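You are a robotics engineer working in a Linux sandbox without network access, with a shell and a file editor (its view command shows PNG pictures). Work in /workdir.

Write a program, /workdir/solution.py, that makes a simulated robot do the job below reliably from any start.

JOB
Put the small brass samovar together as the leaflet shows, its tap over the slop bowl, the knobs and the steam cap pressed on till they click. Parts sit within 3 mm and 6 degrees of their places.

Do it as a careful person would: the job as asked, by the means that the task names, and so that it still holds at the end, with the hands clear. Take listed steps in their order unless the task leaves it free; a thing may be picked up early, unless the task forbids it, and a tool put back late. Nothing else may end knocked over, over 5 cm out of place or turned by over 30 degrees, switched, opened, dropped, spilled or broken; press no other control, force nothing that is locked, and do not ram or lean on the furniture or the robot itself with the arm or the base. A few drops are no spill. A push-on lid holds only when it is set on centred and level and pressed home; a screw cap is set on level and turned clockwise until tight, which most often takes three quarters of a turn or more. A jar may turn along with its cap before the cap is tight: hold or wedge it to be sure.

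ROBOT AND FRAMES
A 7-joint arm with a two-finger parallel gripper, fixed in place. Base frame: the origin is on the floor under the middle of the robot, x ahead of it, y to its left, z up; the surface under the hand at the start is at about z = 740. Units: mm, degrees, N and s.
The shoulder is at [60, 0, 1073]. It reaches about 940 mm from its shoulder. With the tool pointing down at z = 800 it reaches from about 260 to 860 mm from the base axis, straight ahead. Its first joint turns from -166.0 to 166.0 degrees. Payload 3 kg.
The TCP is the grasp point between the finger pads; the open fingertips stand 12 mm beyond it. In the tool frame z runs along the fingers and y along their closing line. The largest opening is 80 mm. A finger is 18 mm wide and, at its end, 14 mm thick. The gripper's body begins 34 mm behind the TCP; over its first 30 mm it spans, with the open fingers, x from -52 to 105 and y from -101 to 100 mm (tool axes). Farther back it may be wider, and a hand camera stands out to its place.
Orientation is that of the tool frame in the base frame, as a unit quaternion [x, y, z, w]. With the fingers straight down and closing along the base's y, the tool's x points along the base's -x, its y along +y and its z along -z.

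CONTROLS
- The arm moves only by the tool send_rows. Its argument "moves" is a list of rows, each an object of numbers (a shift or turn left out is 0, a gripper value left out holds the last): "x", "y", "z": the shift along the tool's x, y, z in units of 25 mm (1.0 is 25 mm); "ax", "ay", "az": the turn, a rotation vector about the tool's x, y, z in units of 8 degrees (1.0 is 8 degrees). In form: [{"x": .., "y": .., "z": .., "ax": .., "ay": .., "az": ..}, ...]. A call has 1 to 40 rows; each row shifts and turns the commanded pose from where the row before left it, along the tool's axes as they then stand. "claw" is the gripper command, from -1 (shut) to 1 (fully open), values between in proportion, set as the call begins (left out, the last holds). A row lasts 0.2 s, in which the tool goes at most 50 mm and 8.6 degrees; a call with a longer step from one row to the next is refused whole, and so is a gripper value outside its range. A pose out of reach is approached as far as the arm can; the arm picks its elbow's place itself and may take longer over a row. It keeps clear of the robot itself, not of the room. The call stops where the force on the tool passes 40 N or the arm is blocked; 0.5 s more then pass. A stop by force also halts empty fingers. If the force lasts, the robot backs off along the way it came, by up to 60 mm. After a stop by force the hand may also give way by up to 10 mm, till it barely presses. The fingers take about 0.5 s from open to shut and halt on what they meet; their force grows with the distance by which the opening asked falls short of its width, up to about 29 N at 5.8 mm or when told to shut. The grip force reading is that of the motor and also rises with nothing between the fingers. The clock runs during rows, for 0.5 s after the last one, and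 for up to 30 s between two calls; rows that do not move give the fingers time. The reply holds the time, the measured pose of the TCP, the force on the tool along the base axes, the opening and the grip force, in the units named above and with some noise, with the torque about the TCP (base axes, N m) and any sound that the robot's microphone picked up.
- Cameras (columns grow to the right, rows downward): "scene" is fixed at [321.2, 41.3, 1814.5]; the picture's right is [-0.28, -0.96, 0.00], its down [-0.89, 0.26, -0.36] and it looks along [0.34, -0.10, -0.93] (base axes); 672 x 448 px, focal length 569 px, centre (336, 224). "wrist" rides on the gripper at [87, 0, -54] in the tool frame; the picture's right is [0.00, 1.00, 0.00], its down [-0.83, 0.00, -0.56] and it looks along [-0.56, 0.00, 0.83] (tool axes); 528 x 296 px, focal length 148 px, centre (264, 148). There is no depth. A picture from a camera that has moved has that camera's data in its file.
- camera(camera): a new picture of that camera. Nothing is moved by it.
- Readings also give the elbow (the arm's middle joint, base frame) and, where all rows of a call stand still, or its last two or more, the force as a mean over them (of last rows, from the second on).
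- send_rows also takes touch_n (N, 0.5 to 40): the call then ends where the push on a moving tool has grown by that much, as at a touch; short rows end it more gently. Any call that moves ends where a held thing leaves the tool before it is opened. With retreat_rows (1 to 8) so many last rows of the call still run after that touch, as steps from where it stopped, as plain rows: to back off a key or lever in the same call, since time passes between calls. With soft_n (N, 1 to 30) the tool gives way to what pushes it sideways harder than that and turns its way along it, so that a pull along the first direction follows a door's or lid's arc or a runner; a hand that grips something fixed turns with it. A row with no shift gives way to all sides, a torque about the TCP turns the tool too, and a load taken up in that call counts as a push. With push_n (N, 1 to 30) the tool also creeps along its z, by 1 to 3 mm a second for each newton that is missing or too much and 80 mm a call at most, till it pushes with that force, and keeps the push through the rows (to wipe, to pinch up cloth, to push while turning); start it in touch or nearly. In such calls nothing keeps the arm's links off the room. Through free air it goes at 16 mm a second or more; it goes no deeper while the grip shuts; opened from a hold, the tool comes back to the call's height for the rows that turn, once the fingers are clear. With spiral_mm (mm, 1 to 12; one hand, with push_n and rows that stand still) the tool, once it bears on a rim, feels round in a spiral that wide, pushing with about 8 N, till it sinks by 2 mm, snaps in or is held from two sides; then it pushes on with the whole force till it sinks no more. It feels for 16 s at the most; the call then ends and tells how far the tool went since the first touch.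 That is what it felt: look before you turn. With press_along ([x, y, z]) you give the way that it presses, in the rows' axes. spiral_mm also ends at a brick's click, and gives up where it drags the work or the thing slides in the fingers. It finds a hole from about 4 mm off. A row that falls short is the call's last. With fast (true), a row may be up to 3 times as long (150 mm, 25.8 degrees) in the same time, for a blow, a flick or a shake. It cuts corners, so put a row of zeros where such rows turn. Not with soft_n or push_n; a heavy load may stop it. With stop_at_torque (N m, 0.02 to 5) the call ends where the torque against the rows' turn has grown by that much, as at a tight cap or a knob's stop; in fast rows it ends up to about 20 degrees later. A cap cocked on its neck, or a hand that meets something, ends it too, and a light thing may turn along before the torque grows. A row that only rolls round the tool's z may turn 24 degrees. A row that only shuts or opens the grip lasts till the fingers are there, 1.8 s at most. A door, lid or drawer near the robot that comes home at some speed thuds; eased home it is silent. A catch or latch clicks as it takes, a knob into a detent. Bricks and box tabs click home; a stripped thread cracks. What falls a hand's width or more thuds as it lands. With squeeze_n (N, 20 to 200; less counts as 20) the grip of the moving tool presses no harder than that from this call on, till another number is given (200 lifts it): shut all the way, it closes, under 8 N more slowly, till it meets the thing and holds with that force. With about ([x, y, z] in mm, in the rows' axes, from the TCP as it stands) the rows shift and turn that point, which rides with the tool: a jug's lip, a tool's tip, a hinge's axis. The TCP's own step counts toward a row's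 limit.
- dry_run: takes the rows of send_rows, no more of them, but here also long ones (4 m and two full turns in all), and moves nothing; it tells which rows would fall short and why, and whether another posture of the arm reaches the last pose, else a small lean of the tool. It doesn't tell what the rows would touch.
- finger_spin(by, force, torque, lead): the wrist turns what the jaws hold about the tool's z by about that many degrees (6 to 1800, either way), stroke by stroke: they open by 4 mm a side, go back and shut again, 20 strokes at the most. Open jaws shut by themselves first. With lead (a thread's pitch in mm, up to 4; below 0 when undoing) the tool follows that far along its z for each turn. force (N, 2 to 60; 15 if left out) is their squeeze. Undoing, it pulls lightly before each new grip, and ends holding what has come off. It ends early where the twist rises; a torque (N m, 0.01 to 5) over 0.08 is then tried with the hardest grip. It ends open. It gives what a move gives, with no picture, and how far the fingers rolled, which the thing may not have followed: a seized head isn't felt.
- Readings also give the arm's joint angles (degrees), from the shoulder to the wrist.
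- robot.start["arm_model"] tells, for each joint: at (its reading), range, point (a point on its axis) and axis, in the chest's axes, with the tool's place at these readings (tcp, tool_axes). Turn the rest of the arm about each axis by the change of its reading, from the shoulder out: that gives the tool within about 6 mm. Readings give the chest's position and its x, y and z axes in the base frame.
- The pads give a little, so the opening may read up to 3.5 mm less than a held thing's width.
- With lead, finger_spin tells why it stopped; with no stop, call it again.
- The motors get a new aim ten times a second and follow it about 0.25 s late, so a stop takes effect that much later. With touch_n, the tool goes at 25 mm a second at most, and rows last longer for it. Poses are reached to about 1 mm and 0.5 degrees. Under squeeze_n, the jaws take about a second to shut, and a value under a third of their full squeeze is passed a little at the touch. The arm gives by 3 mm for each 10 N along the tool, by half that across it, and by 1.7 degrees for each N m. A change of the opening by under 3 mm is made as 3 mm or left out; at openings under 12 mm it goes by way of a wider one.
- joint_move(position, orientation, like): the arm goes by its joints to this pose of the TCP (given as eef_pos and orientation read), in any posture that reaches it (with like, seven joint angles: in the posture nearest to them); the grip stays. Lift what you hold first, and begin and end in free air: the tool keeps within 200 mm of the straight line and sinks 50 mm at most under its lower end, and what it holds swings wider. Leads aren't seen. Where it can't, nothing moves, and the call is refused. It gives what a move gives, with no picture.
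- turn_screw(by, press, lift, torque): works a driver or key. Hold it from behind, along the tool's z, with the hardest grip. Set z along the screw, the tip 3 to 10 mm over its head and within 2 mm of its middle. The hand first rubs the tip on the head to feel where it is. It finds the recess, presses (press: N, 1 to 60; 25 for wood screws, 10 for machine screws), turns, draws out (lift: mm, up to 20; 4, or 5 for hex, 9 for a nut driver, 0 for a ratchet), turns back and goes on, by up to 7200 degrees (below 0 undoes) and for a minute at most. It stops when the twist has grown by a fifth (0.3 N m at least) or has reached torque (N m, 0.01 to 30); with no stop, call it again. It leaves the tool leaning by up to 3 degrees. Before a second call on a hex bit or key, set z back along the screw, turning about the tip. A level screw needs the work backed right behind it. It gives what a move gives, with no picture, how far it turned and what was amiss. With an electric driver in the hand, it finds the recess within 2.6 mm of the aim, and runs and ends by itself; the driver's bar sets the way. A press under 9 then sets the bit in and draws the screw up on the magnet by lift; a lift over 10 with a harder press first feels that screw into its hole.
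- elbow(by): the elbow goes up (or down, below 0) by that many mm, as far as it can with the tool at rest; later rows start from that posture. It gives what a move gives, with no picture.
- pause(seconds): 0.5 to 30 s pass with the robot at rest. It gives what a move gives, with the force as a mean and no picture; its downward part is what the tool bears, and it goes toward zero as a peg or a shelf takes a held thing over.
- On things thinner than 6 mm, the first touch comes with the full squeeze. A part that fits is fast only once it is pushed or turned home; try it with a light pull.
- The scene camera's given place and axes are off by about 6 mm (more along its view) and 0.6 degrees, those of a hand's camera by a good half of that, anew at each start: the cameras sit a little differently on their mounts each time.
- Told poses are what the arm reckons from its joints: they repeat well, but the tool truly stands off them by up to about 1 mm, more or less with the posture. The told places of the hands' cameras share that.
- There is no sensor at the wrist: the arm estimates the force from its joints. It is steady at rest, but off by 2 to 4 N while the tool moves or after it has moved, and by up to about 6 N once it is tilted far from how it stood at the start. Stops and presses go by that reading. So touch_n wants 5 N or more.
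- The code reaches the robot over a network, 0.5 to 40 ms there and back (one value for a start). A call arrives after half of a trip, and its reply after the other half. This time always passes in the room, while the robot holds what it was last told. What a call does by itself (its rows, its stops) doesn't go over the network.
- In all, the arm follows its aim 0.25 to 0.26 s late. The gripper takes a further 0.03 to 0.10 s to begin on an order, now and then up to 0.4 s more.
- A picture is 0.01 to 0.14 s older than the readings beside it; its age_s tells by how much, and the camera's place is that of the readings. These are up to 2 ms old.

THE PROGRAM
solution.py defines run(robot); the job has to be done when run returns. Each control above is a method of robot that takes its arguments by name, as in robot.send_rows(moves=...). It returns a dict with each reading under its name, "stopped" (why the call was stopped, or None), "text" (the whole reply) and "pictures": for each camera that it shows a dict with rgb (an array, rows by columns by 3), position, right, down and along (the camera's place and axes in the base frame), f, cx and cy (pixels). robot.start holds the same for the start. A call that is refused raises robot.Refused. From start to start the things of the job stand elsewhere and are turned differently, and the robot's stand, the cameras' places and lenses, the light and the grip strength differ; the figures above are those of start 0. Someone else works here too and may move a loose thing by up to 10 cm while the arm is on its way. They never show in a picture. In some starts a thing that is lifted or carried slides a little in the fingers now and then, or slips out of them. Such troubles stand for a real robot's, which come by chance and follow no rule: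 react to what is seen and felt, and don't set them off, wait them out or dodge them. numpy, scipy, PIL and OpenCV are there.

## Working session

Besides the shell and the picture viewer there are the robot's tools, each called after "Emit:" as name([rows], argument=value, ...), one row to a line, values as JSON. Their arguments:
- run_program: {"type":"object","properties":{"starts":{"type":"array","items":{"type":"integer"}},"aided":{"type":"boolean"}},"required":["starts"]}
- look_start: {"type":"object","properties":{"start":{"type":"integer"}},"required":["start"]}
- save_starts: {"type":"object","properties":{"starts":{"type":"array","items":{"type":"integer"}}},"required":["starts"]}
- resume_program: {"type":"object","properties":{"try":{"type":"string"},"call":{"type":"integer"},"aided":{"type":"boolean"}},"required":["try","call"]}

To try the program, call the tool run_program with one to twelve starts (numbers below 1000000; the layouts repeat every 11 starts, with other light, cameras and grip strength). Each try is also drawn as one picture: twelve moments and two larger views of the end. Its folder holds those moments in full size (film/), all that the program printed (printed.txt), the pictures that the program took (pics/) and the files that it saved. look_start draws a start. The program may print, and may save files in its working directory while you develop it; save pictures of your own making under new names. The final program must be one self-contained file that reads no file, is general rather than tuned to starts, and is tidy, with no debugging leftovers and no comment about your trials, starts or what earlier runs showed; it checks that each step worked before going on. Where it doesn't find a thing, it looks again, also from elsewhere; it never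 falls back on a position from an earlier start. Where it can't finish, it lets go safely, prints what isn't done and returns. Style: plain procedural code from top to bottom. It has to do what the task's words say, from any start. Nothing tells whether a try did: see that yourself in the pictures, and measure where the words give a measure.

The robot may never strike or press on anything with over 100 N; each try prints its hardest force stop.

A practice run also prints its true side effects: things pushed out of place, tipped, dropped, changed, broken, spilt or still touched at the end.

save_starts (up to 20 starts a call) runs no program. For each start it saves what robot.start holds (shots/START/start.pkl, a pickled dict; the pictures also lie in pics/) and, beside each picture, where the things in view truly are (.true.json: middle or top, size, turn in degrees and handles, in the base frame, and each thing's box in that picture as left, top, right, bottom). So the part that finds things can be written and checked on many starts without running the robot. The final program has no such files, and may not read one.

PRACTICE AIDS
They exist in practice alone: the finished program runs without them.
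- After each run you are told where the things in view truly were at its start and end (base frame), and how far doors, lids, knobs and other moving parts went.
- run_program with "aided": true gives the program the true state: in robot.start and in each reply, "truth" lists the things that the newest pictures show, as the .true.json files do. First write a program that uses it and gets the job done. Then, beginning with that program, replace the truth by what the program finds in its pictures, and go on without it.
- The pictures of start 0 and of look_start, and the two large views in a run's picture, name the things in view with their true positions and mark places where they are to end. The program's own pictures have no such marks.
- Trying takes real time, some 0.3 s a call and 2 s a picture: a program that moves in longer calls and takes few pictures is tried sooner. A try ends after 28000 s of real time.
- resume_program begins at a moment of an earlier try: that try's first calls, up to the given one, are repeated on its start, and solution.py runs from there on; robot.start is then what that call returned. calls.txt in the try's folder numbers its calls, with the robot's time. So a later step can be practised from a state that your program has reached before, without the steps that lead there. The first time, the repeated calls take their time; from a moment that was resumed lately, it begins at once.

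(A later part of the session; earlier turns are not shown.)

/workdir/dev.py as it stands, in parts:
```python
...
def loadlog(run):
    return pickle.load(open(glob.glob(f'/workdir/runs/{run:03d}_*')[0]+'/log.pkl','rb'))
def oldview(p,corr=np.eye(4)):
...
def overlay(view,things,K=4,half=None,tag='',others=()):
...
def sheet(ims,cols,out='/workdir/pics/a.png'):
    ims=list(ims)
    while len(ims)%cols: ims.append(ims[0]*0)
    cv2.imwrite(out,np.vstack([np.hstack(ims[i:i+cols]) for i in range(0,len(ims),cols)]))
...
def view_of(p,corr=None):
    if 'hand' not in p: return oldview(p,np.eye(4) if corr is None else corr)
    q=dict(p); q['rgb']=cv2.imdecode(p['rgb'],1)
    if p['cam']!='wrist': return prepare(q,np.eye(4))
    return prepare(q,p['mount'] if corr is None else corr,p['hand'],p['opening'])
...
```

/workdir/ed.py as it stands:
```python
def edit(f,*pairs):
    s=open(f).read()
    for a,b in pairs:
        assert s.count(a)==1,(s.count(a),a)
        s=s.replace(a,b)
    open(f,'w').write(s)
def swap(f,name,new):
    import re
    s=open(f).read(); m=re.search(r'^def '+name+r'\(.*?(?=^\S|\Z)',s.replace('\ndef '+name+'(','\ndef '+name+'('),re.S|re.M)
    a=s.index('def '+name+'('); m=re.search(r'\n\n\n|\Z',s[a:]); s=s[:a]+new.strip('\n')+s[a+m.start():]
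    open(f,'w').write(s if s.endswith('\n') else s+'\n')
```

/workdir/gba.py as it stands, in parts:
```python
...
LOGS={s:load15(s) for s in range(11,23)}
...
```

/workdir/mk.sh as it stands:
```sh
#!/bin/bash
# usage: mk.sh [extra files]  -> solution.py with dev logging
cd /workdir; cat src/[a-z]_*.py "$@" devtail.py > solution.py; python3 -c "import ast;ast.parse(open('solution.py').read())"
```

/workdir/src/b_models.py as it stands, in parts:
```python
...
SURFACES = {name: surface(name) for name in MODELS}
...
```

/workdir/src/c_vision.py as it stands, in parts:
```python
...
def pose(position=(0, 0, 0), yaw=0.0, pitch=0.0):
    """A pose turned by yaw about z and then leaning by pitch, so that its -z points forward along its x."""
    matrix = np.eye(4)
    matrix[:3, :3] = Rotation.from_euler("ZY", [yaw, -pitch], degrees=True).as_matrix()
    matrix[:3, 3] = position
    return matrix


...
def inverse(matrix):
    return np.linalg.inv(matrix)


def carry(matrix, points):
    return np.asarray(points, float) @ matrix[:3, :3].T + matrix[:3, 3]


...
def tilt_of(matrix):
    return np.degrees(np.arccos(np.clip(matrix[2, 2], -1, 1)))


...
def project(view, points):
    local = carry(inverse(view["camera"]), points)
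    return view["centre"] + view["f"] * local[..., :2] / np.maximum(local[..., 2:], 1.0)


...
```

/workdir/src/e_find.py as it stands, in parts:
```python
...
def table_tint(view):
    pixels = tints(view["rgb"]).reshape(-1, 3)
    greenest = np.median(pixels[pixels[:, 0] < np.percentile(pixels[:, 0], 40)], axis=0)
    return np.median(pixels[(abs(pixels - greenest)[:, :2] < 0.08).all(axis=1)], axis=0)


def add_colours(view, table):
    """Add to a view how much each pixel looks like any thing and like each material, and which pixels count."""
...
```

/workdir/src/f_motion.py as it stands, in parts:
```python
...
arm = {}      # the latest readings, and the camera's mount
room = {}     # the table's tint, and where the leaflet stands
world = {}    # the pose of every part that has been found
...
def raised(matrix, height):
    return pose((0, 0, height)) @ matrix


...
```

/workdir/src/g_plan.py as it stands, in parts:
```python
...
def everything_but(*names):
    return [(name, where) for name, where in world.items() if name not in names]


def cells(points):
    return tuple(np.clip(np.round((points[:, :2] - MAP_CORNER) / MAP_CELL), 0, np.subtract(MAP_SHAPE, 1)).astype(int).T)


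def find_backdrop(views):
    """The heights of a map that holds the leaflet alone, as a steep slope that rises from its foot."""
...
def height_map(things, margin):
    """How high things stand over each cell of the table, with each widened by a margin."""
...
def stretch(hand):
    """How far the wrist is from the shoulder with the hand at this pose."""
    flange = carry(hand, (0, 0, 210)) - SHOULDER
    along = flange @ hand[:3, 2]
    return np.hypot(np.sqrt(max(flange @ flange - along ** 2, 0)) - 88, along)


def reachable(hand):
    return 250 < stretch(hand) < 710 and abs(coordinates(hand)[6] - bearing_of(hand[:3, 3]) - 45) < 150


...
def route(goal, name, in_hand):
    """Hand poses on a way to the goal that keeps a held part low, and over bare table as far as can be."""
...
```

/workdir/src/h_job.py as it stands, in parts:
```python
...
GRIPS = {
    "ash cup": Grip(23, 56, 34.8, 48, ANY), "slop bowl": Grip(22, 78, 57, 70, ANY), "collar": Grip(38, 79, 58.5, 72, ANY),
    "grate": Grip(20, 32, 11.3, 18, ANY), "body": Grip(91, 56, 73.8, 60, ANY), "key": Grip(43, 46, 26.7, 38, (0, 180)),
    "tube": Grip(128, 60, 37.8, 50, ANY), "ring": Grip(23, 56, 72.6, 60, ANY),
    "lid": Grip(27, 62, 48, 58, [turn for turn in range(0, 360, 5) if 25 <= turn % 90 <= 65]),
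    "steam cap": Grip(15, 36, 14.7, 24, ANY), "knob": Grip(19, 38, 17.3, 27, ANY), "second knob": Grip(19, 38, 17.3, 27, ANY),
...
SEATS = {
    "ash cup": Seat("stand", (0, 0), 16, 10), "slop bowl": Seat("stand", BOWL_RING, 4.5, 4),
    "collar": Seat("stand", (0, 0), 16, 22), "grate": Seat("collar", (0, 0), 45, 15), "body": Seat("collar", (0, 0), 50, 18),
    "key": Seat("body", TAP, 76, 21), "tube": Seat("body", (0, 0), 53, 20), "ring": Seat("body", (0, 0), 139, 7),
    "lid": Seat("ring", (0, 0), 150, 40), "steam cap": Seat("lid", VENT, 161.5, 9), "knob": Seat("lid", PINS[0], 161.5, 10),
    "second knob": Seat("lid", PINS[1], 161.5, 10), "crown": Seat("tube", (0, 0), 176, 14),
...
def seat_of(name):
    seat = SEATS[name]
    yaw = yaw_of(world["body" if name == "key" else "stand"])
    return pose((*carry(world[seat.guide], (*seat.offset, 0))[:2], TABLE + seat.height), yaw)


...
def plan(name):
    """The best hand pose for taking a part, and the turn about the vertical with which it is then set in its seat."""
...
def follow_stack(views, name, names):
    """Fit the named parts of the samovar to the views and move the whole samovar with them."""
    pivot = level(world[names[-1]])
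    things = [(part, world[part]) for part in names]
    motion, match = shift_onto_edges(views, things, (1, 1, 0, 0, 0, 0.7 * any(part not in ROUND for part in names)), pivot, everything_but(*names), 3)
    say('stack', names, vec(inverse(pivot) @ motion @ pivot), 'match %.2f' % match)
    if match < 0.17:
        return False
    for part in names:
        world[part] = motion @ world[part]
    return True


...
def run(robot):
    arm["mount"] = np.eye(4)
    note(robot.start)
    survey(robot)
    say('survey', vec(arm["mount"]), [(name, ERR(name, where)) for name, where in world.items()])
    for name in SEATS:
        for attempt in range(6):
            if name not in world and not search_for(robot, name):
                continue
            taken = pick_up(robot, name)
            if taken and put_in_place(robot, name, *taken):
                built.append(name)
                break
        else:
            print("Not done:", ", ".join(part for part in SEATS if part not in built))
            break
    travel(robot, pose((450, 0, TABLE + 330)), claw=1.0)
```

```bash
cd /workdir; grep -rh "finger_force" runs/017_start4/calls.txt | head -3; head -c 600 runs/017_start4/calls.txt; cat > t15.py <<'E'
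from gba import *
C,insts=pickle.load(open('truth15.pkl','rb')); ims=[]
import io,contextlib
for s in [int(a) for a in sys.argv[1:]]:
    V=[view_of(p,C[s]) for p in LOGS[s][1:7]]; tt=table_tint(V[1]); world.clear()
    for v in V: add_colours(v,tt)
    for I in insts:
        if I['start']==s and 3 in I['pics']: world['second knob' if I['name'] in world else I['name']]=I['T0']
    world['key block']=raised(world['key'],-6); world.setdefault('steam cap',pose((560,-300,740))); room['backdrop']=find_backdrop(V)
    h=height_map(everything_but(),0); im=cv2.cvtColor(np.uint8(np.clip(h-740,0,100)*2+40*(h>740)),cv2.COLOR_GRAY2BGR); out=[]
    for n in SEATS:
        if n not in world: world[n]=pose((480,-200,740))
        with contextlib.redirect_stdout(io.StringIO()) as f: hold,spin=plan(n)
        arm.update(hand=raised(world[n]@hold,8),opening=GRIPS[n].width); t=time.process_time()
        R=route(raised(seat_of(n)@pose(yaw=spin)@hold,SEATS[n].depth+14),n,inverse(hold)); t=time.process_time()-t
        zs=np.array([(r@inverse(hold))[2,3]-740 for r in R])
        for a,b,z in zip(R,R[1:],zs):
            c=cv2.applyColorMap(np.uint8([[min(255,z*2)]]),cv2.COLORMAP_JET)[0,0]
            cv2.line(im,*[tuple(int(k[0]) for k in cells(r[None,:3,3]))[::-1] for r in (a,b)],tuple(map(int,c)),2)
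        out.append(f"{n[:5]} p{tilt_of(hold):.0f} n{len(R)} z{np.median(zs):.0f}/{zs.max():.0f} {'' if all(reachable(r) for r in R) else 'UNREACH %.0f'%max(stretch(r) for r in R)}")
        world[n]=seat_of(n)
    print(s,'%.1f'%t,' | '.join(out),flush=True); ims.append(im[100:450,100:700][::-1,::-1])
sheet(ims,2)
E
python3 t15.py 11 12 13 14 15 16
```

```text
1 1.9 s send_rows
2 2.0 s camera
3 4.4 s send_rows
4 4.4 s camera
5 6.8 s send_rows
6 6.8 s camera
7 9.0 s send_rows
8 9.0 s camera
9 11.4 s send_rows
10 11.4 s camera
11 14.0 s send_rows
12 14.0 s camera
13 45.9 s send_rows
14 45.9 s camera
15 47.5 s send_rows
16 47.5 s camera
17 48.4 s send_rows
18 49.1 s send_rows
19 49.8 s send_rows
20 51.4 s send_rows
21 52.1 s send_rows
22 52.8 s send_rows
23 53.7 s send_rows
24 55.0 s send_rows
25 55.0 s camera
26 56.0 s send_rows
27 60.6 s send_rows
28 60.6 s camera
29 61.6 s send_rows
30 62.4 s send_rows
31 63.1 s send_rows
32 64.8 s send_rows
33 66.211 0.1 ash c p0 n38 z10/40  | slop  p0 n22 z10/22  | colla p12 n24 z49/119  | grate p0 n54 z10/87  | body p16 n28 z68/127  | key p0 n20 z67/123  | tube p0 n41 z10/156  | ring p16 n22 z153/201  | lid p20 n41 z135/204  | steam p0 n46 z39/200  | knob p0 n25 z163/191  | secon p0 n38 z11/191  | crown p4 n18 z170/204  | teapo p0 n32 z129/230  | sieve p0 n46 z10/276  | china p0 n46 z39/286 
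12 0.1 ash c p0 n52 z10/41  | slop  p0 n15 z10/22  | colla p0 n46 z10/52  | grate p0 n54 z20/87  | body p4 n32 z69/82  | key p0 n29 z36/123  | tube p0 n60 z10/156  | ring p8 n34 z159/200  | lid p24 n52 z168/204  | steam p8 n55 z45/195  | knob p0 n56 z16/191  | secon p0 n34 z102/191  | crown p0 n30 z124/204  | teapo p0 n29 z94/230  | sieve p4 n52 z10/276  | china p4 n53 z10/286 
13 0.1 ash c p0 n39 z10/40  | slop  p0 n24 z17/22  | colla p0 n48 z16/52  | grate p0 n57 z10/74  | body p0 n27 z68/138  | key p0 n17 z77/136  | tube p32 n40 z151/193  | ring p4 n27 z200/200  | lid p8 n41 z113/204  | steam p4 n53 z45/195  | knob p0 n42 z10/191  | secon p0 n39 z55/191  | crown p0 n18 z173/204  | teapo p0 n27 z130/230  | sieve p0 n55 z10/276  | china p0 n41 z116/286 
14 0.1 ash c p0 n28 z37/43  | slop  p0 n13 z17/22  | colla p0 n45 z10/52  | grate p4 n41 z47/94  | body p8 n30 z69/82  | key p0 n18 z77/136  | tube p0 n62 z10/156  | ring p4 n21 z156/200  | lid p24 n52 z151/204  | steam p0 n101 z10/195  | knob p0 n58 z10/191  | secon p0 n34 z86/191  | crown p0 n16 z184/204  | teapo p0 n32 z63/230  | sieve p0 n57 z10/276  | china p0 n52 z10/286 
15 0.1 ash c p0 n31 z16/40  | slop  p0 n15 z10/22  | colla p0 n42 z10/52  | grate p0 n65 z10/74  | body p0 n33 z68/82  | key p0 n19 z77/123  | tube p24 n54 z31/156  | ring p8 n17 z160/200  | lid p20 n41 z63/204  | steam p0 n49 z61/195  | knob p0 n71 z10/191  | secon p0 n44 z11/191  | crown p0 n20 z165/204  | teapo p0 n27 z94/230  | sieve p0 n60 z10/276  | china p0 n50 z12/286 
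16 0.1 ash c p0 n25 z43/43  | slop  p0 n11 z18/22  | colla p0 n39 z10/52  | grate p0 n51 z10/91  | body p0 n31 z68/82  | key p0 n16 z77/136  | tube p8 n59 z10/156  | ring p0 n22 z159/200  | lid p28 n35 z150/204  | steam p0 n61 z37/195  | knob p0 n74 z10/191  | secon p0 n29 z127/191  | crown p0 n17 z174/204  | teapo p0 n25 z130/230  | sieve p0 n45 z38/276  | china p0 n43 z90/286 
```

View /workdir/pics/a.png

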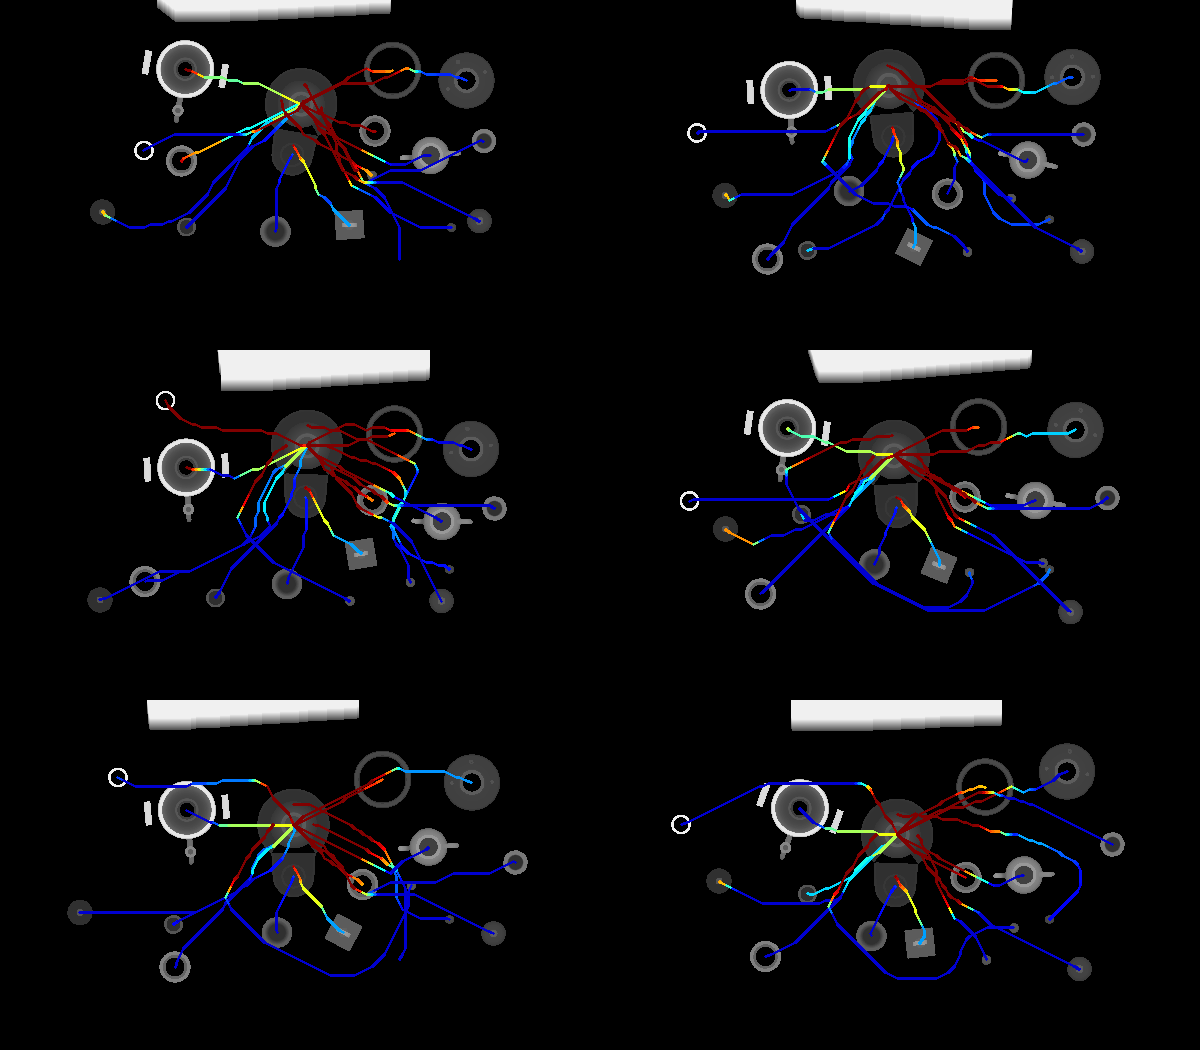

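```bash
cd /workdir; python3 - <<'E'
from ed import *
edit('src/h_job.py',('''    if match < 0.17:
        return False
    for part''','''    if match < 0.15:
        return False
    for part'''),("for attempt in range(6):","for attempt in range(3):"),
('''        else:
            print("Not done:", ", ".join(part for part in SEATS if part not in built))
            break
''','''        else:
            print("Not done:", ", ".join(part for part in SEATS if part not in built))
            break
'''))
E
./mk.sh
```

```text
(no output)
```

Emit:
run_program(starts=[0,1,2,3,4,5], aided=true)

```text
start 0: the program ran to its end; ended at 249 s after 134 calls; force stops 0; side effects: none; picture: runs/018_start0/film.png
truly, at the start (base frame, mm): samovar stand middle [755.0, 3.0, 753.0], turned -100.0 degrees; slop bowl middle [536.0, 48.0, 753.0], turned -57.0 degrees; ash cup middle [545.0, 226.0, 751.0], turned -72.0 degrees; draught collar middle [677.0, 235.0, 762.0], turned -79.0 degrees; fire grate middle [575.0, 393.0, 751.0], turned -100.0 degrees; samovar body middle [835.0, 233.0, 788.0], turned -100.0 degrees; fire tube middle [698.0, 310.0, 808.0], turned -92.0 degrees; tap key middle [549.0, -101.0, 772.0], turned -86.0 degrees; rim ring middle [857.0, -187.0, 748.0], turned -91.0 degrees; brass lid middle [838.0, -335.0, 753.0], turned -65.0 degrees; samovar crown middle [737.0, -151.0, 760.0], turned -89.0 degrees; flowered teapot middle [688.0, -262.0, 768.0], turned -85.0 degrees; leaf sieve middle [717.0, -369.0, 760.0], turned -85.0 degrees; china lid middle [557.0, -360.0, 754.0], turned -92.0 degrees; lid knob middle [648.0, -146.0, 751.0], turned -59.0 degrees; lid knob middle [470.0, -189.0, 751.0], turned -96.0 degrees
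truly, at the end (base frame, mm): samovar stand middle [755.0, 3.0, 753.0], turned -100.0 degrees; slop bowl middle [688.0, 14.0, 757.0], turned -52.0 degrees; ash cup middle [790.0, -4.0, 767.0], turned -104.0 degrees; draught collar middle [790.0, -3.0, 778.0], turned -134.0 degrees; fire grate middle [791.0, -3.0, 797.0], turned -124.0 degrees; samovar body middle [835.0, 233.0, 788.0], turned -100.0 degrees; fire tube middle [698.0, 310.0, 808.0], turned -92.0 degrees; tap key middle [549.0, -101.0, 772.0], turned -86.0 degrees; rim ring middle [857.0, -187.0, 748.0], turned -91.0 degrees; brass lid middle [838.0, -335.0, 753.0], turned -65.0 degrees; samovar crown middle [737.0, -151.0, 760.0], turned -89.0 degrees; flowered teapot middle [688.0, -262.0, 768.0], turned -85.0 degrees; leaf sieve middle [717.0, -369.0, 760.0], turned -85.0 degrees; china lid middle [557.0, -360.0, 754.0], turned -92.0 degrees; lid knob middle [648.0, -146.0, 751.0], turned -59.0 degrees; lid knob middle [470.0, -189.0, 751.0], turned -96.0 degrees
Not done: body, key, tube, ring, lid, steam cap, knob, second knob, crown, teapot, sieve, china lid

start 1: the program ran to its end; ended at 231 s after 132 calls; force stops 0; side effects: none; picture: runs/018_start1/film.png
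truly, at the start (base frame, mm): samovar stand middle [792.0, 18.0, 753.0], turned -85.0 degrees; slop bowl middle [617.0, 101.0, 753.0], turned -71.0 degrees; ash cup middle [498.0, 184.0, 751.0], turned -65.0 degrees; draught collar middle [481.0, 264.0, 762.0], turned -114.0 degrees; fire grate middle [609.0, 349.0, 751.0], turned -123.0 degrees; samovar body middle [793.0, 219.0, 788.0], turned -87.0 degrees; fire tube middle [733.0, 405.0, 808.0], turned -71.0 degrees; tap key middle [505.0, -29.0, 772.0], turned -117.0 degrees; rim ring middle [838.0, -194.0, 748.0], turned -81.0 degrees; brass lid middle [845.0, -346.0, 753.0], turned -89.0 degrees; samovar crown middle [611.0, -96.0, 760.0], turned -69.0 degrees; flowered teapot middle [679.0, -257.0, 768.0], turned -104.0 degrees; leaf sieve middle [730.0, -368.0, 760.0], turned -87.0 degrees; china lid middle [496.0, -366.0, 754.0], turned -59.0 degrees; lid knob middle [495.0, -136.0, 751.0], turned -74.0 degrees; lid knob middle [601.0, -225.0, 751.0], turned -73.0 degrees
truly, at the end (base frame, mm): samovar stand middle [792.0, 18.0, 753.0], turned -85.0 degrees; slop bowl middle [725.0, 12.0, 757.0], turned -81.0 degrees; ash cup middle [828.0, 22.0, 767.0], turned -120.0 degrees; draught collar middle [829.0, 21.0, 778.0], turned -139.0 degrees; fire grate middle [828.0, 21.0, 797.0], turned -148.0 degrees; samovar body middle [793.0, 219.0, 788.0], turned -87.0 degrees; fire tube middle [733.0, 405.0, 808.0], turned -71.0 degrees; tap key middle [505.0, -29.0, 772.0], turned -117.0 degrees; rim ring middle [838.0, -194.0, 748.0], turned -81.0 degrees; brass lid middle [845.0, -346.0, 753.0], turned -89.0 degrees; samovar crown middle [611.0, -96.0, 760.0], turned -69.0 degrees; flowered teapot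 middle [679.0, -257.0, 768.0], turned -104.0 degrees; leaf sieve middle [730.0, -368.0, 760.0], turned -87.0 degrees; china lid middle [496.0, -366.0, 754.0], turned -59.0 degrees; lid knob middle [495.0, -136.0, 751.0], turned -74.0 degrees; lid knob middle [601.0, -225.0, 751.0], turned -73.0 degrees
Not done: body, key, tube, ring, lid, steam cap, knob, second knob, crown, teapot, sieve, china lid

start 2: the program ran to its end; ended at 228 s after 144 calls; force stops 0; side effects: none; picture: runs/018_start2/film.png
truly, at the start (base frame, mm): samovar stand middle [771.0, -14.0, 753.0], turned -92.0 degrees; slop bowl middle [531.0, 25.0, 753.0], turned -62.0 degrees; ash cup middle [503.0, 168.0, 751.0], turned -87.0 degrees; draught collar middle [536.0, 309.0, 762.0], turned -99.0 degrees; fire grate middle [499.0, 399.0, 751.0], turned -126.0 degrees; samovar body middle [738.0, 225.0, 788.0], turned -87.0 degrees; fire tube middle [898.0, 268.0, 808.0], turned -101.0 degrees; tap key middle [591.0, -123.0, 772.0], turned -81.0 degrees; rim ring middle [831.0, -190.0, 748.0], turned -82.0 degrees; brass lid middle [801.0, -343.0, 753.0], turned -80.0 degrees; samovar crown middle [698.0, -146.0, 760.0], turned -89.0 degrees; flowered teapot middle [656.0, -285.0, 768.0], turned -91.0 degrees; leaf sieve middle [682.0, -390.0, 760.0], turned -81.0 degrees; china lid middle [497.0, -284.0, 754.0], turned -67.0 degrees; lid knob middle [497.0, -101.0, 751.0], turned -126.0 degrees; lid knob middle [534.0, -222.0, 751.0], turned -94.0 degrees
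truly, at the end (base frame, mm): samovar stand middle [771.0, -14.0, 753.0], turned -92.0 degrees; slop bowl middle [704.0, -11.0, 757.0], turned -65.0 degrees; draught collar middle [808.0, -15.0, 778.0], turned -135.0 degrees; fire grate middle [806.0, -15.0, 802.0], turned -168.0 degrees; samovar body middle [738.0, 225.0, 788.0], turned -87.0 degrees; fire tube middle [898.0, 268.0, 808.0], turned -101.0 degrees; tap key middle [591.0, -123.0, 772.0], turned -81.0 degrees; rim ring middle [831.0, -190.0, 748.0], turned -82.0 degrees; brass lid middle [801.0, -343.0, 753.0], turned -80.0 degrees; samovar crown middle [698.0, -146.0, 760.0], turned -89.0 degrees; flowered teapot middle [656.0, -285.0, 768.0], turned -91.0 degrees; leaf sieve middle [682.0, -390.0, 760.0], turned -81.0 degrees; china lid middle [497.0, -284.0, 754.0], turned -67.0 degrees; lid knob middle [497.0, -101.0, 751.0], turned -126.0 degrees; lid knob middle [534.0, -222.0, 751.0], turned -94.0 degrees; steam cap middle [574.0, -351.0, 749.0], turned -95.0 degrees
Not done: grate, body, key, tube, ring, lid, steam cap, knob, second knob, crown, teapot, sieve, china lid

start 3: the program ran to its end; ended at 228 s after 140 calls; force stops 0; side effects: none; picture: runs/018_start3/film.png
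truly, at the start (base frame, mm): samovar stand middle [751.0, 9.0, 753.0], turned -87.0 degrees; slop bowl middle [570.0, 50.0, 753.0], turned -83.0 degrees; ash cup middle [670.0, 196.0, 751.0], turned -93.0 degrees; draught collar middle [511.0, 278.0, 762.0], turned -102.0 degrees; fire grate middle [641.0, 348.0, 751.0], turned -67.0 degrees; samovar body middle [817.0, 228.0, 788.0], turned -98.0 degrees; fire tube middle [697.0, 420.0, 808.0], turned -101.0 degrees; tap key middle [568.0, -79.0, 772.0], turned -112.0 degrees; rim ring middle [845.0, -158.0, 748.0], turned -100.0 degrees; brass lid middle [839.0, -352.0, 753.0], turned -105.0 degrees; samovar crown middle [705.0, -131.0, 760.0], turned -88.0 degrees; flowered teapot middle [698.0, -272.0, 768.0], turned -100.0 degrees; leaf sieve middle [703.0, -416.0, 760.0], turned -119.0 degrees; china lid middle [475.0, -342.0, 754.0], turned -63.0 degrees; lid knob middle [554.0, -140.0, 751.0], turned -95.0 degrees; lid knob middle [573.0, -287.0, 751.0], turned -75.0 degrees
truly, at the end (base frame, mm): samovar stand middle [751.0, 9.0, 753.0], turned -87.0 degrees; slop bowl middle [683.0, 5.0, 757.0], turned -80.0 degrees; ash cup middle [787.0, 11.0, 767.0], turned -103.0 degrees; draught collar middle [788.0, 10.0, 778.0], turned -130.0 degrees; fire grate middle [788.0, 10.0, 797.0], turned -94.0 degrees; samovar body middle [817.0, 228.0, 788.0], turned -97.0 degrees; fire tube middle [697.0, 420.0, 808.0], turned -101.0 degrees; tap key middle [568.0, -79.0, 772.0], turned -112.0 degrees; rim ring middle [845.0, -158.0, 748.0], turned -100.0 degrees; brass lid middle [839.0, -352.0, 753.0], turned -105.0 degrees; samovar crown middle [705.0, -131.0, 760.0], turned -88.0 degrees; flowered teapot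 middle [698.0, -272.0, 768.0], turned -100.0 degrees; leaf sieve middle [703.0, -416.0, 760.0], turned -119.0 degrees; china lid middle [475.0, -342.0, 754.0], turned -63.0 degrees; lid knob middle [554.0, -140.0, 751.0], turned -95.0 degrees; lid knob middle [573.0, -287.0, 751.0], turned -75.0 degrees
Not done: body, key, tube, ring, lid, steam cap, knob, second knob, crown, teapot, sieve, china lid

start 4: the program ran to its end; ended at 231 s after 137 calls; force stops 0; side effects: none; picture: runs/018_start4/film.png
truly, at the start (base frame, mm): samovar stand middle [713.0, 12.0, 753.0], turned -90.0 degrees; slop bowl middle [534.0, 45.0, 753.0], turned -121.0 degrees; ash cup middle [550.0, 252.0, 751.0], turned -117.0 degrees; draught collar middle [465.0, 249.0, 762.0], turned -129.0 degrees; fire grate middle [574.0, 439.0, 751.0], turned -67.0 degrees; samovar body middle [753.0, 223.0, 788.0], turned -85.0 degrees; fire tube middle [844.0, 363.0, 808.0], turned -93.0 degrees; tap key middle [534.0, -88.0, 772.0], turned -118.0 degrees; rim ring middle [840.0, -166.0, 748.0], turned -87.0 degrees; brass lid middle [834.0, -345.0, 753.0], turned -88.0 degrees; samovar crown middle [630.0, -126.0, 760.0], turned -60.0 degrees; flowered teapot middle [705.0, -258.0, 768.0], turned -87.0 degrees; leaf sieve middle [674.0, -432.0, 760.0], turned -105.0 degrees; china lid middle [532.0, -388.0, 754.0], turned -84.0 degrees; lid knob middle [628.0, -224.0, 751.0], turned -82.0 degrees; lid knob middle [484.0, -168.0, 751.0], turned -109.0 degrees
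truly, at the end (base frame, mm): samovar stand middle [713.0, 12.0, 753.0], turned -90.0 degrees; slop bowl middle [645.0, 13.0, 757.0], turned -121.0 degrees; draught collar middle [750.0, 11.0, 778.0], turned -160.0 degrees; fire grate middle [750.0, 11.0, 797.0], turned -114.0 degrees; samovar body middle [753.0, 223.0, 788.0], turned -85.0 degrees; fire tube middle [844.0, 363.0, 808.0], turned -93.0 degrees; tap key middle [534.0, -88.0, 772.0], turned -118.0 degrees; rim ring middle [840.0, -166.0, 748.0], turned -87.0 degrees; brass lid middle [834.0, -345.0, 753.0], turned -88.0 degrees; samovar crown middle [630.0, -126.0, 760.0], turned -60.0 degrees; flowered teapot middle [705.0, -258.0, 768.0], turned -87.0 degrees; leaf sieve middle [674.0, -432.0, 760.0], turned -105.0 degrees; china lid middle [532.0, -388.0, 754.0], turned -84.0 degrees; lid knob middle [628.0, -224.0, 751.0], turned -82.0 degrees; lid knob middle [484.0, -168.0, 751.0], turned -109.0 degrees; steam cap middle [589.0, -319.0, 749.0], turned -64.0 degrees
Not done: body, key, tube, ring, lid, steam cap, knob, second knob, crown, teapot, sieve, china lid

start 5: the program ran to its end; ended at 216 s after 129 calls; force stops 0; side effects: none; picture: runs/018_start5/film.png
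truly, at the start (base frame, mm): samovar stand middle [693.0, 6.0, 753.0], turned -92.0 degrees; slop bowl middle [527.0, 55.0, 753.0], turned -68.0 degrees; ash cup middle [611.0, 184.0, 751.0], turned -119.0 degrees; draught collar middle [486.0, 268.0, 762.0], turned -78.0 degrees; fire grate middle [637.0, 361.0, 751.0], turned -92.0 degrees; samovar body middle [759.0, 207.0, 788.0], turned -110.0 degrees; fire tube middle [750.0, 437.0, 808.0], turned -88.0 degrees; tap key middle [513.0, -41.0, 772.0], turned -84.0 degrees; rim ring middle [825.0, -171.0, 748.0], turned -104.0 degrees; brass lid middle [856.0, -336.0, 753.0], turned -98.0 degrees; samovar crown middle [644.0, -133.0, 760.0], turned -92.0 degrees; flowered teapot middle [649.0, -249.0, 768.0], turned -88.0 degrees; leaf sieve middle [709.0, -427.0, 760.0], turned -121.0 degrees; china lid middle [461.0, -360.0, 754.0], turned -64.0 degrees; lid knob middle [543.0, -229.0, 751.0], turned -88.0 degrees; lid knob middle [479.0, -174.0, 751.0], turned -106.0 degrees
truly, at the end (base frame, mm): samovar stand middle [693.0, 6.0, 753.0], turned -92.0 degrees; slop bowl middle [625.0, 9.0, 757.0], turned -101.0 degrees; draught collar middle [730.0, 4.0, 778.0], turned -95.0 degrees; fire grate middle [730.0, 4.0, 797.0], turned -125.0 degrees; samovar body middle [759.0, 209.0, 788.0], turned -109.0 degrees; fire tube middle [750.0, 437.0, 808.0], turned -88.0 degrees; tap key middle [513.0, -41.0, 772.0], turned -84.0 degrees; rim ring middle [825.0, -171.0, 748.0], turned -104.0 degrees; brass lid middle [856.0, -336.0, 753.0], turned -98.0 degrees; samovar crown middle [644.0, -133.0, 760.0], turned -92.0 degrees; flowered teapot middle [649.0, -249.0, 768.0], turned -88.0 degrees; leaf sieve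 middle [709.0, -427.0, 760.0], turned -121.0 degrees; china lid middle [461.0, -360.0, 754.0], turned -64.0 degrees; lid knob middle [543.0, -229.0, 751.0], turned -88.0 degrees; lid knob middle [479.0, -174.0, 751.0], turned -106.0 degrees; steam cap middle [515.0, -265.0, 749.0], turned -118.0 degrees
Not done: body, key, tube, ring, lid, steam cap, knob, second knob, crown, teapot, sieve, china lid
```

```bash
cd /workdir; for s in 0 4; do grep "set_fingers" runs/018_start$s/trace.txt | tail -7| sed 's/ q .*//' | cut -c1-150; done; echo; awk '/plan grate/,0' runs/018_start2/trace.txt | sed 's/ q \[[^]]*\]//' | cut -c1-170 | head -42
```

```text
   [31] put_in_place/set_fingers send_ {'claw': 0.2} t 71.8 [789.2, -4.1, 778.7] F [1.5, 0.8, 2.1] w 47.7 0.1
   [43] pick_up/set_fingers send_ {'claw': -1.0} t 85.3 [535.9, 48.5, 762.4] F [2.5, 0.3, 0.4] w 57.0 29.1
   [51] put_in_place/set_fingers send_ {'claw': 0.75} t 96.1 [687.9, 13.7, 766.6] F [1.4, 1.4, 1.7] w 69.9 0.0
   [65] pick_up/set_fingers send_ {'claw': -1.0} t 111.6 [676.5, 236.9, 780.1] F [1.3, -1.2, 0.5] w 57.7 29.6
   [73] put_in_place/set_fingers send_ {'claw': 0.8} t 126.5 [791.8, -3.4, 796.2] F [0.6, 0.4, 2.9] w 71.8 0.1
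   [85] pick_up/set_fingers send_ {'claw': -1.0} t 141.1 [574.4, 393.4, 760.0] F [1.5, 1.2, 1.2] w 11.1 28.6
   [94] put_in_place/set_fingers send_ {'claw': -0.55} t 160.3 [789.8, -3.1, 803.7] F [1.5, 0.6, 1.3] w 18.1 0.1
   [99] put_in_place/set_fingers send_ {'claw': -0.55} t 168.5 [750.7, 11.2, 804.5] F [1.2, 0.9, -2.1] w 18.3 0.1
   [112] pick_up/set_fingers send_ {'claw': 1.0} t 188.2 [779.2, 225.1, 830.9] F [1.7, 0.4, -3.4] w 73.8 0.1
   [113] pick_up/set_fingers send_ {'claw': 0.4} t 189.5 [779.2, 225.2, 830.9] F [1.3, 0.1, -3.2] w 56.4 0.1
   [122] pick_up/set_fingers send_ {'claw': 1.0} t 204.8 [779.0, 225.2, 831.2] F [0.3, -0.1, -1.6] w 73.8 0.1
   [123] pick_up/set_fingers send_ {'claw': 0.4} t 206.1 [779.0, 225.2, 831.1] F [0.9, 1.1, -1.9] w 55.8 0.1
   [134] pick_up/set_fingers send_ {'claw': 1.0} t 222.6 [777.9, 225.5, 830.9] F [0.8, -1.0, -0.7] w 73.8 0.0
   [135] pick_up/set_fingers send_ {'claw': 0.4} t 224.3 [777.8, 225.5, 830.9] F [1.1, 0.7, -0.5] w 55.8 0.1

[92] plan grate cost 0.00 ('[499.  398.9 760. ] yaw 45 tilt 0', 315)
   [93] pick_up/travel send_ {'claw': -0.2} t 155.3 [497.9, 397.3, 831.9] F [-0.6, 1.2, 0.0] w 32.1 0.1  
   [94] pick_up/raise_elbow elbow {'by': 150} t 156.2 [497.8, 397.3, 832.0] F [0.8, -0.3, 1.1] w 32.1 0.0  ['out of reach, approached as far as the arm can: row 1']
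   [95] picture 21 pick_up
[95] sight grate [499.1 398.8 740. ] yaw -0 tilt 0 match 0.46 shape 0.91 err [ 0.1 -0.2  0. ]
   [96] pick_up send_  t 158.1 [498.6, 399.0, 786.6] F [0.1, -0.5, -0.6] w 32.1 0.2  
   [97] picture 22 pick_up
[97] sight grate [499.2 398.6 740. ] yaw -0 tilt 0 match 0.44 shape 0.93 err [ 0.2 -0.4  0. ]
   [98] pick_up/settle send_  t 158.9 [499.9, 399.2, 781.0] F [3.3, -1.0, 1.8] w 32.1 0.1  
   [99] pick_up/settle send_  t 159.6 [498.8, 398.7, 780.7] F [3.2, 1.2, -0.2] w 32.1 0.1  
   [100] pick_up send_ {'touch_n': 9} t 161.3 [498.5, 398.4, 759.9] F [1.8, -0.8, -0.9] w 32.1 0.1  
   [101] pick_up/settle send_  t 162.0 [499.3, 398.9, 759.7] F [1.2, -0.5, 1.4] w 32.1 0.0  
   [102] pick_up/set_fingers send_ {'claw': -1.0} t 163.3 [499.3, 399.0, 759.8] F [1.0, -0.3, 1.5] w 11.2 38.0  
   [103] picture 23 pick_up
[103] gripped grate 11.2 match 0.38 [ 0.4  0.3  0.2 -0.3 -0.  -0.1] err [0.4 0.5 0. ]
   [104] put_in_place send_  t 164.3 [499.3, 398.8, 767.8] F [0.3, 0.1, -0.7] w 11.2 38.1  
   [105] put_in_place send_  t 172.9 [658.1, 70.1, 801.3] F [-2.0, 0.7, 0.2] w 11.0 38.0  
   [106] put_in_place send_  t 177.8 [805.9, -14.9, 835.1] F [0.2, -1.1, -0.4] w 11.0 38.1  
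   [107] picture 24 put_in_place
[107] held grate [-1.2  0.  -1.3 -0.1 -0.   0. ] match 0.24
[107] stack ['collar'] [ 0.5 -0.1  0.   0.   0.  -0. ] match 0.39
   [108] put_in_place/lower/settle send_  t 178.9 [808.4, -15.5, 823.9] F [1.1, 0.1, 0.3] w 11.0 38.1  
   [109] put_in_place/lower/settle send_  t 179.6 [808.1, -15.6, 824.6] F [0.9, -1.7, 0.4] w 11.0 37.6  
   [110] put_in_place/lower send_ {'touch_n': 8} t 182.0 [808.5, -15.8, 810.0] F [0.4, -1.2, -0.7] w 11.0 38.2 STOP stopped in row 8: the force on the tool changed by as 
[110] lowered (0, 0) short 3.9 off [ 0.7 -0.2] -0.7
   [111] put_in_place/lower send_  t 183.3 [807.3, -15.8, 825.7] F [2.1, -2.9, -3.1] w 11.0 38.2  
   [112] put_in_place/lower/settle send_  t 184.0 [808.9, -15.2, 824.4] F [0.9, 0.2, -3.0] w 11.0 37.7  
   [113] put_in_place/lower send_ {'touch_n': 8} t 186.1 [809.4, -15.7, 810.1] F [1.7, -1.9, 1.4] w 11.0 37.6 STOP stopped in row 8: the force on the tool changed by as m
[113] lowered (1.2, 0) short 4.0 off [ 0.4 -0.1] 1.4
   [114] put_in_place/lower send_  t 187.4 [809.5, -15.9, 825.8] F [-1.5, -0.6, -1.8] w 11.0 38.1  
   [115] put_in_place/lower/settle send_  t 188.2 [806.7, -16.0, 825.0] F [1.0, -1.4, -0.3] w 11.0 38.3  
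   [116] put_in_place/lower/settle send_  t 188.9 [806.6, -16.0, 823.4] F [-0.2, -2.0, -0.6] w 11.0 38.4  
   [117] put_in_place/lower send_ {'touch_n': 8} t 191.0 [806.8, -15.6, 810.2] F [-1.7, -1.0, 4.6] w 11.0 37.8  
[117] lowered (-1.2, 0) short 4.1 off [ 0.2 -0. ] 4.6
   [118] put_in_place/lower send_  t 192.3 [806.1, -15.3, 822.0] F [1.0, -0.7, -0.8] w 11.0 38.3  
   [119] put_in_place/lower/settle send_  t 193.0 [808.1, -14.5, 823.9] F [0.5, -1.0, 0.4] w 11.0 38.2  
   [120] put_in_place/lower send_ {'touch_n': 8} t 195.4 [808.5, -14.1, 810.0] F [-1.2, -0.2, -0.7] w 11.0 38.2 STOP stopped in row 8: the force on the tool changed by as
[120] lowered (0, 1.2) short 3.9 off [0.7 0.3] -0.7
   [121] put_in_place/lower send_  t 196.7 [808.1, -14.6, 826.1] F [0.4, -0.5, -0.9] w 11.0 37.8  
   [122] put_in_place/lower/settle send_  t 197.4 [808.1, -16.6, 823.7] F [1.4, -0.6, -0.5] w 11.0 38.0  
   [123] put_in_place/lower/settle send_  t 198.1 [807.4, -17.4, 823.8] F [2.3, 1.1, 0.0] w 11.0 38.0  
   [124] put_in_place/lower send_ {'touch_n': 8} t 200.6 [808.3, -16.0, 809.8] F [0.3, -0.2, 1.2] w 11.0 38.0 STOP stopped in row 8: the force on the tool changed by as m
```

```bash
cd /workdir; grep -v '^   ' runs/018_start2/trace.txt | cut -c1-200 | head -30;  cat > pv.py <<'E'
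import sys
from dev import *
# pv.py RUNDIR name pics... : crops round a part, raw and with its model drawn
L=pickle.load(open(glob.glob('runs/'+sys.argv[1]+'*')[0]+'/log.pkl','rb')); ims=[]; K=int(sys.argv[3]); half=150
for i in map(int,sys.argv[4:]):
    p=L[i]; v=view_of(p); W=(L[i+1] if i+1<len(L) else p)['world']; n=sys.argv[2]; th=[(n,W[n])]; ot=[x for x in W.items() if x[0]!=n]
    px=project(v,carry(W[n],SURFACES[n].mean(0)))*K
    big=cv2.resize((255*np.clip(v['rgb'][:,:,::-1],0,1)**0.7).astype(np.uint8),None,fx=K,fy=K,interpolation=cv2.INTER_CUBIC)
    a=cv2.getRectSubPix(big,(2*half,2*half),(float(px[0]),float(px[1])))[::-1,::-1].copy(); cv2.putText(a,f"{i} {p['tag']}",(3,14),0,.5,(0,255,255),1)
    ims.append(np.vstack([a,overlay(v,th,K,half,others=ot)]))
sheet(ims,min(len(ims),5))
E
python3 pv.py 018_start2 stand 2 8 9 10 ; cp pics/a.png pics/b.png; python3 pv.py 018_start2 collar 3 19 20 24 25
```

```text
[12] survey [ 2.8  2.1  0.7  0.1 -0.5  0.1] [('key block', ''), ('china lid', 'err [0.3 1.5 0. ]'), ('slop bowl', 'err [-0.4  1.3  0. ]'), ('ash cup', 'err [-0.1  0.6  0. ]'), ('grate', 'err [-0.  -0.
[12] plan ash cup cost 0.00 ('[502.9 168.6 763. ] yaw 15 tilt 0', 345)
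[15] sight ash cup [502.5 168.  740. ] yaw -0 tilt 0 match 0.55 shape 0.91 err [-0.5  0.   0. ]
[17] sight ash cup [502.3 168.1 740. ] yaw -0 tilt 0 match 0.53 shape 0.91 err [-0.7  0.1  0. ]
[24] gripped ash cup 34.3 match 0.57 [ 0.7  0.3 -0.5 -0.1  0.  -0.1] err [-0.1  0.5  0. ]
[28] held ash cup [ 0.5 -0.2 -0.3 -0.  -0.4  0. ] match 0.51
[28] stack ['stand'] [-0.7 -1.   0.   0.   0.  -0.8] match 0.42
[31] lowered (0, 0) short -0.4 off [-0.1 -0.1] 0.0
[35] placed ash cup [-0.5 -0.1  0.   0.   0.   0. ] match 0.39 free [ 1.1 -0.  -0.6 -0.5 -1.3  0. ] 0.44 err [0.2 0.3 0. ]
[35] plan slop bowl cost 0.00 ('[530.6  26.3 762. ] yaw -0 tilt 0', 0)
[37] sight slop bowl [530.   25.9 740. ] yaw -0 tilt 0 match 0.53 shape 0.95 err [-1.   0.9  0. ]
[39] sight slop bowl [530.4  25.8 740. ] yaw -0 tilt 0 match 0.50 shape 0.94 err [-0.6  0.8  0. ]
[45] gripped slop bowl 56.5 match 0.59 [ 0.9  0.3 -0.  -0.3  0.2  0.1] err [0.1 0.3 0. ]
[48] held slop bowl [ 0.4 -0.3 -0.5  0.   0.2  0. ] match 0.55
[48] stack ['stand'] [-0.3 -0.2  0.   0.   0.  -0.2] match 0.31
[50] lowered (0, 0) short 3.2 off [-0.6 -0.9] 0.9
[54] lowered (1.2, 0) short 3.3 off [ 0.3 -0.6] 0.7
[58] lowered (-1.2, 0) short 2.7 off [ 0.9 -1.1] 2.2
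[61] lowered (0, 1.2) short 2.8 off [ 0.4 -1.9] 5.8
[65] lowered (0, -1.2) short 2.0 off [ 0.5 -0.5] 4.9
[69] placed slop bowl [-0.  -1.5  0.   0.   0.  -0. ] match 0.32 free [ 1.4 -0.5 -1.7  0.1  0.4  0. ] 0.59 err [-0.7  0.9  0.5]
[69] plan collar cost 0.00 ('[534.9 308.6 778. ] yaw 30 tilt 0', 330)
[72] sight collar [535.  309.7 740. ] yaw -0 tilt 0 match 0.36 shape 0.82 err [-1.   0.7  0. ]
[74] sight collar [535.4 309.6 740. ] yaw -0 tilt 0 match 0.32 shape 0.89 err [-0.6  0.6  0. ]
[81] gripped collar 58.5 match 0.31 [ 0.1  0.2 -0.1  0.3 -0.2 -0. ] err [-0.   0.4  0. ]
[85] held collar [-0.   0.2  0.3  0.1  0.1  0. ] match 0.39
[85] stack ['stand'] [0.3 0.2 0.  0.  0.  0.1] match 0.52
[88] lowered (0, 0) short 0.1 off [ 0.2 -0.3] -0.2
[92] placed collar [ 0.  -0.2  0.   0.   0.  -0. ] match 0.38 free [-0.2  0.1  0.9  1.2 -0.5  0. ] 0.42 err [-0.4  0.1  0. ]
[92] plan grate cost 0.00 ('[499.  398.9 760. ] yaw 45 tilt 0', 315)
```

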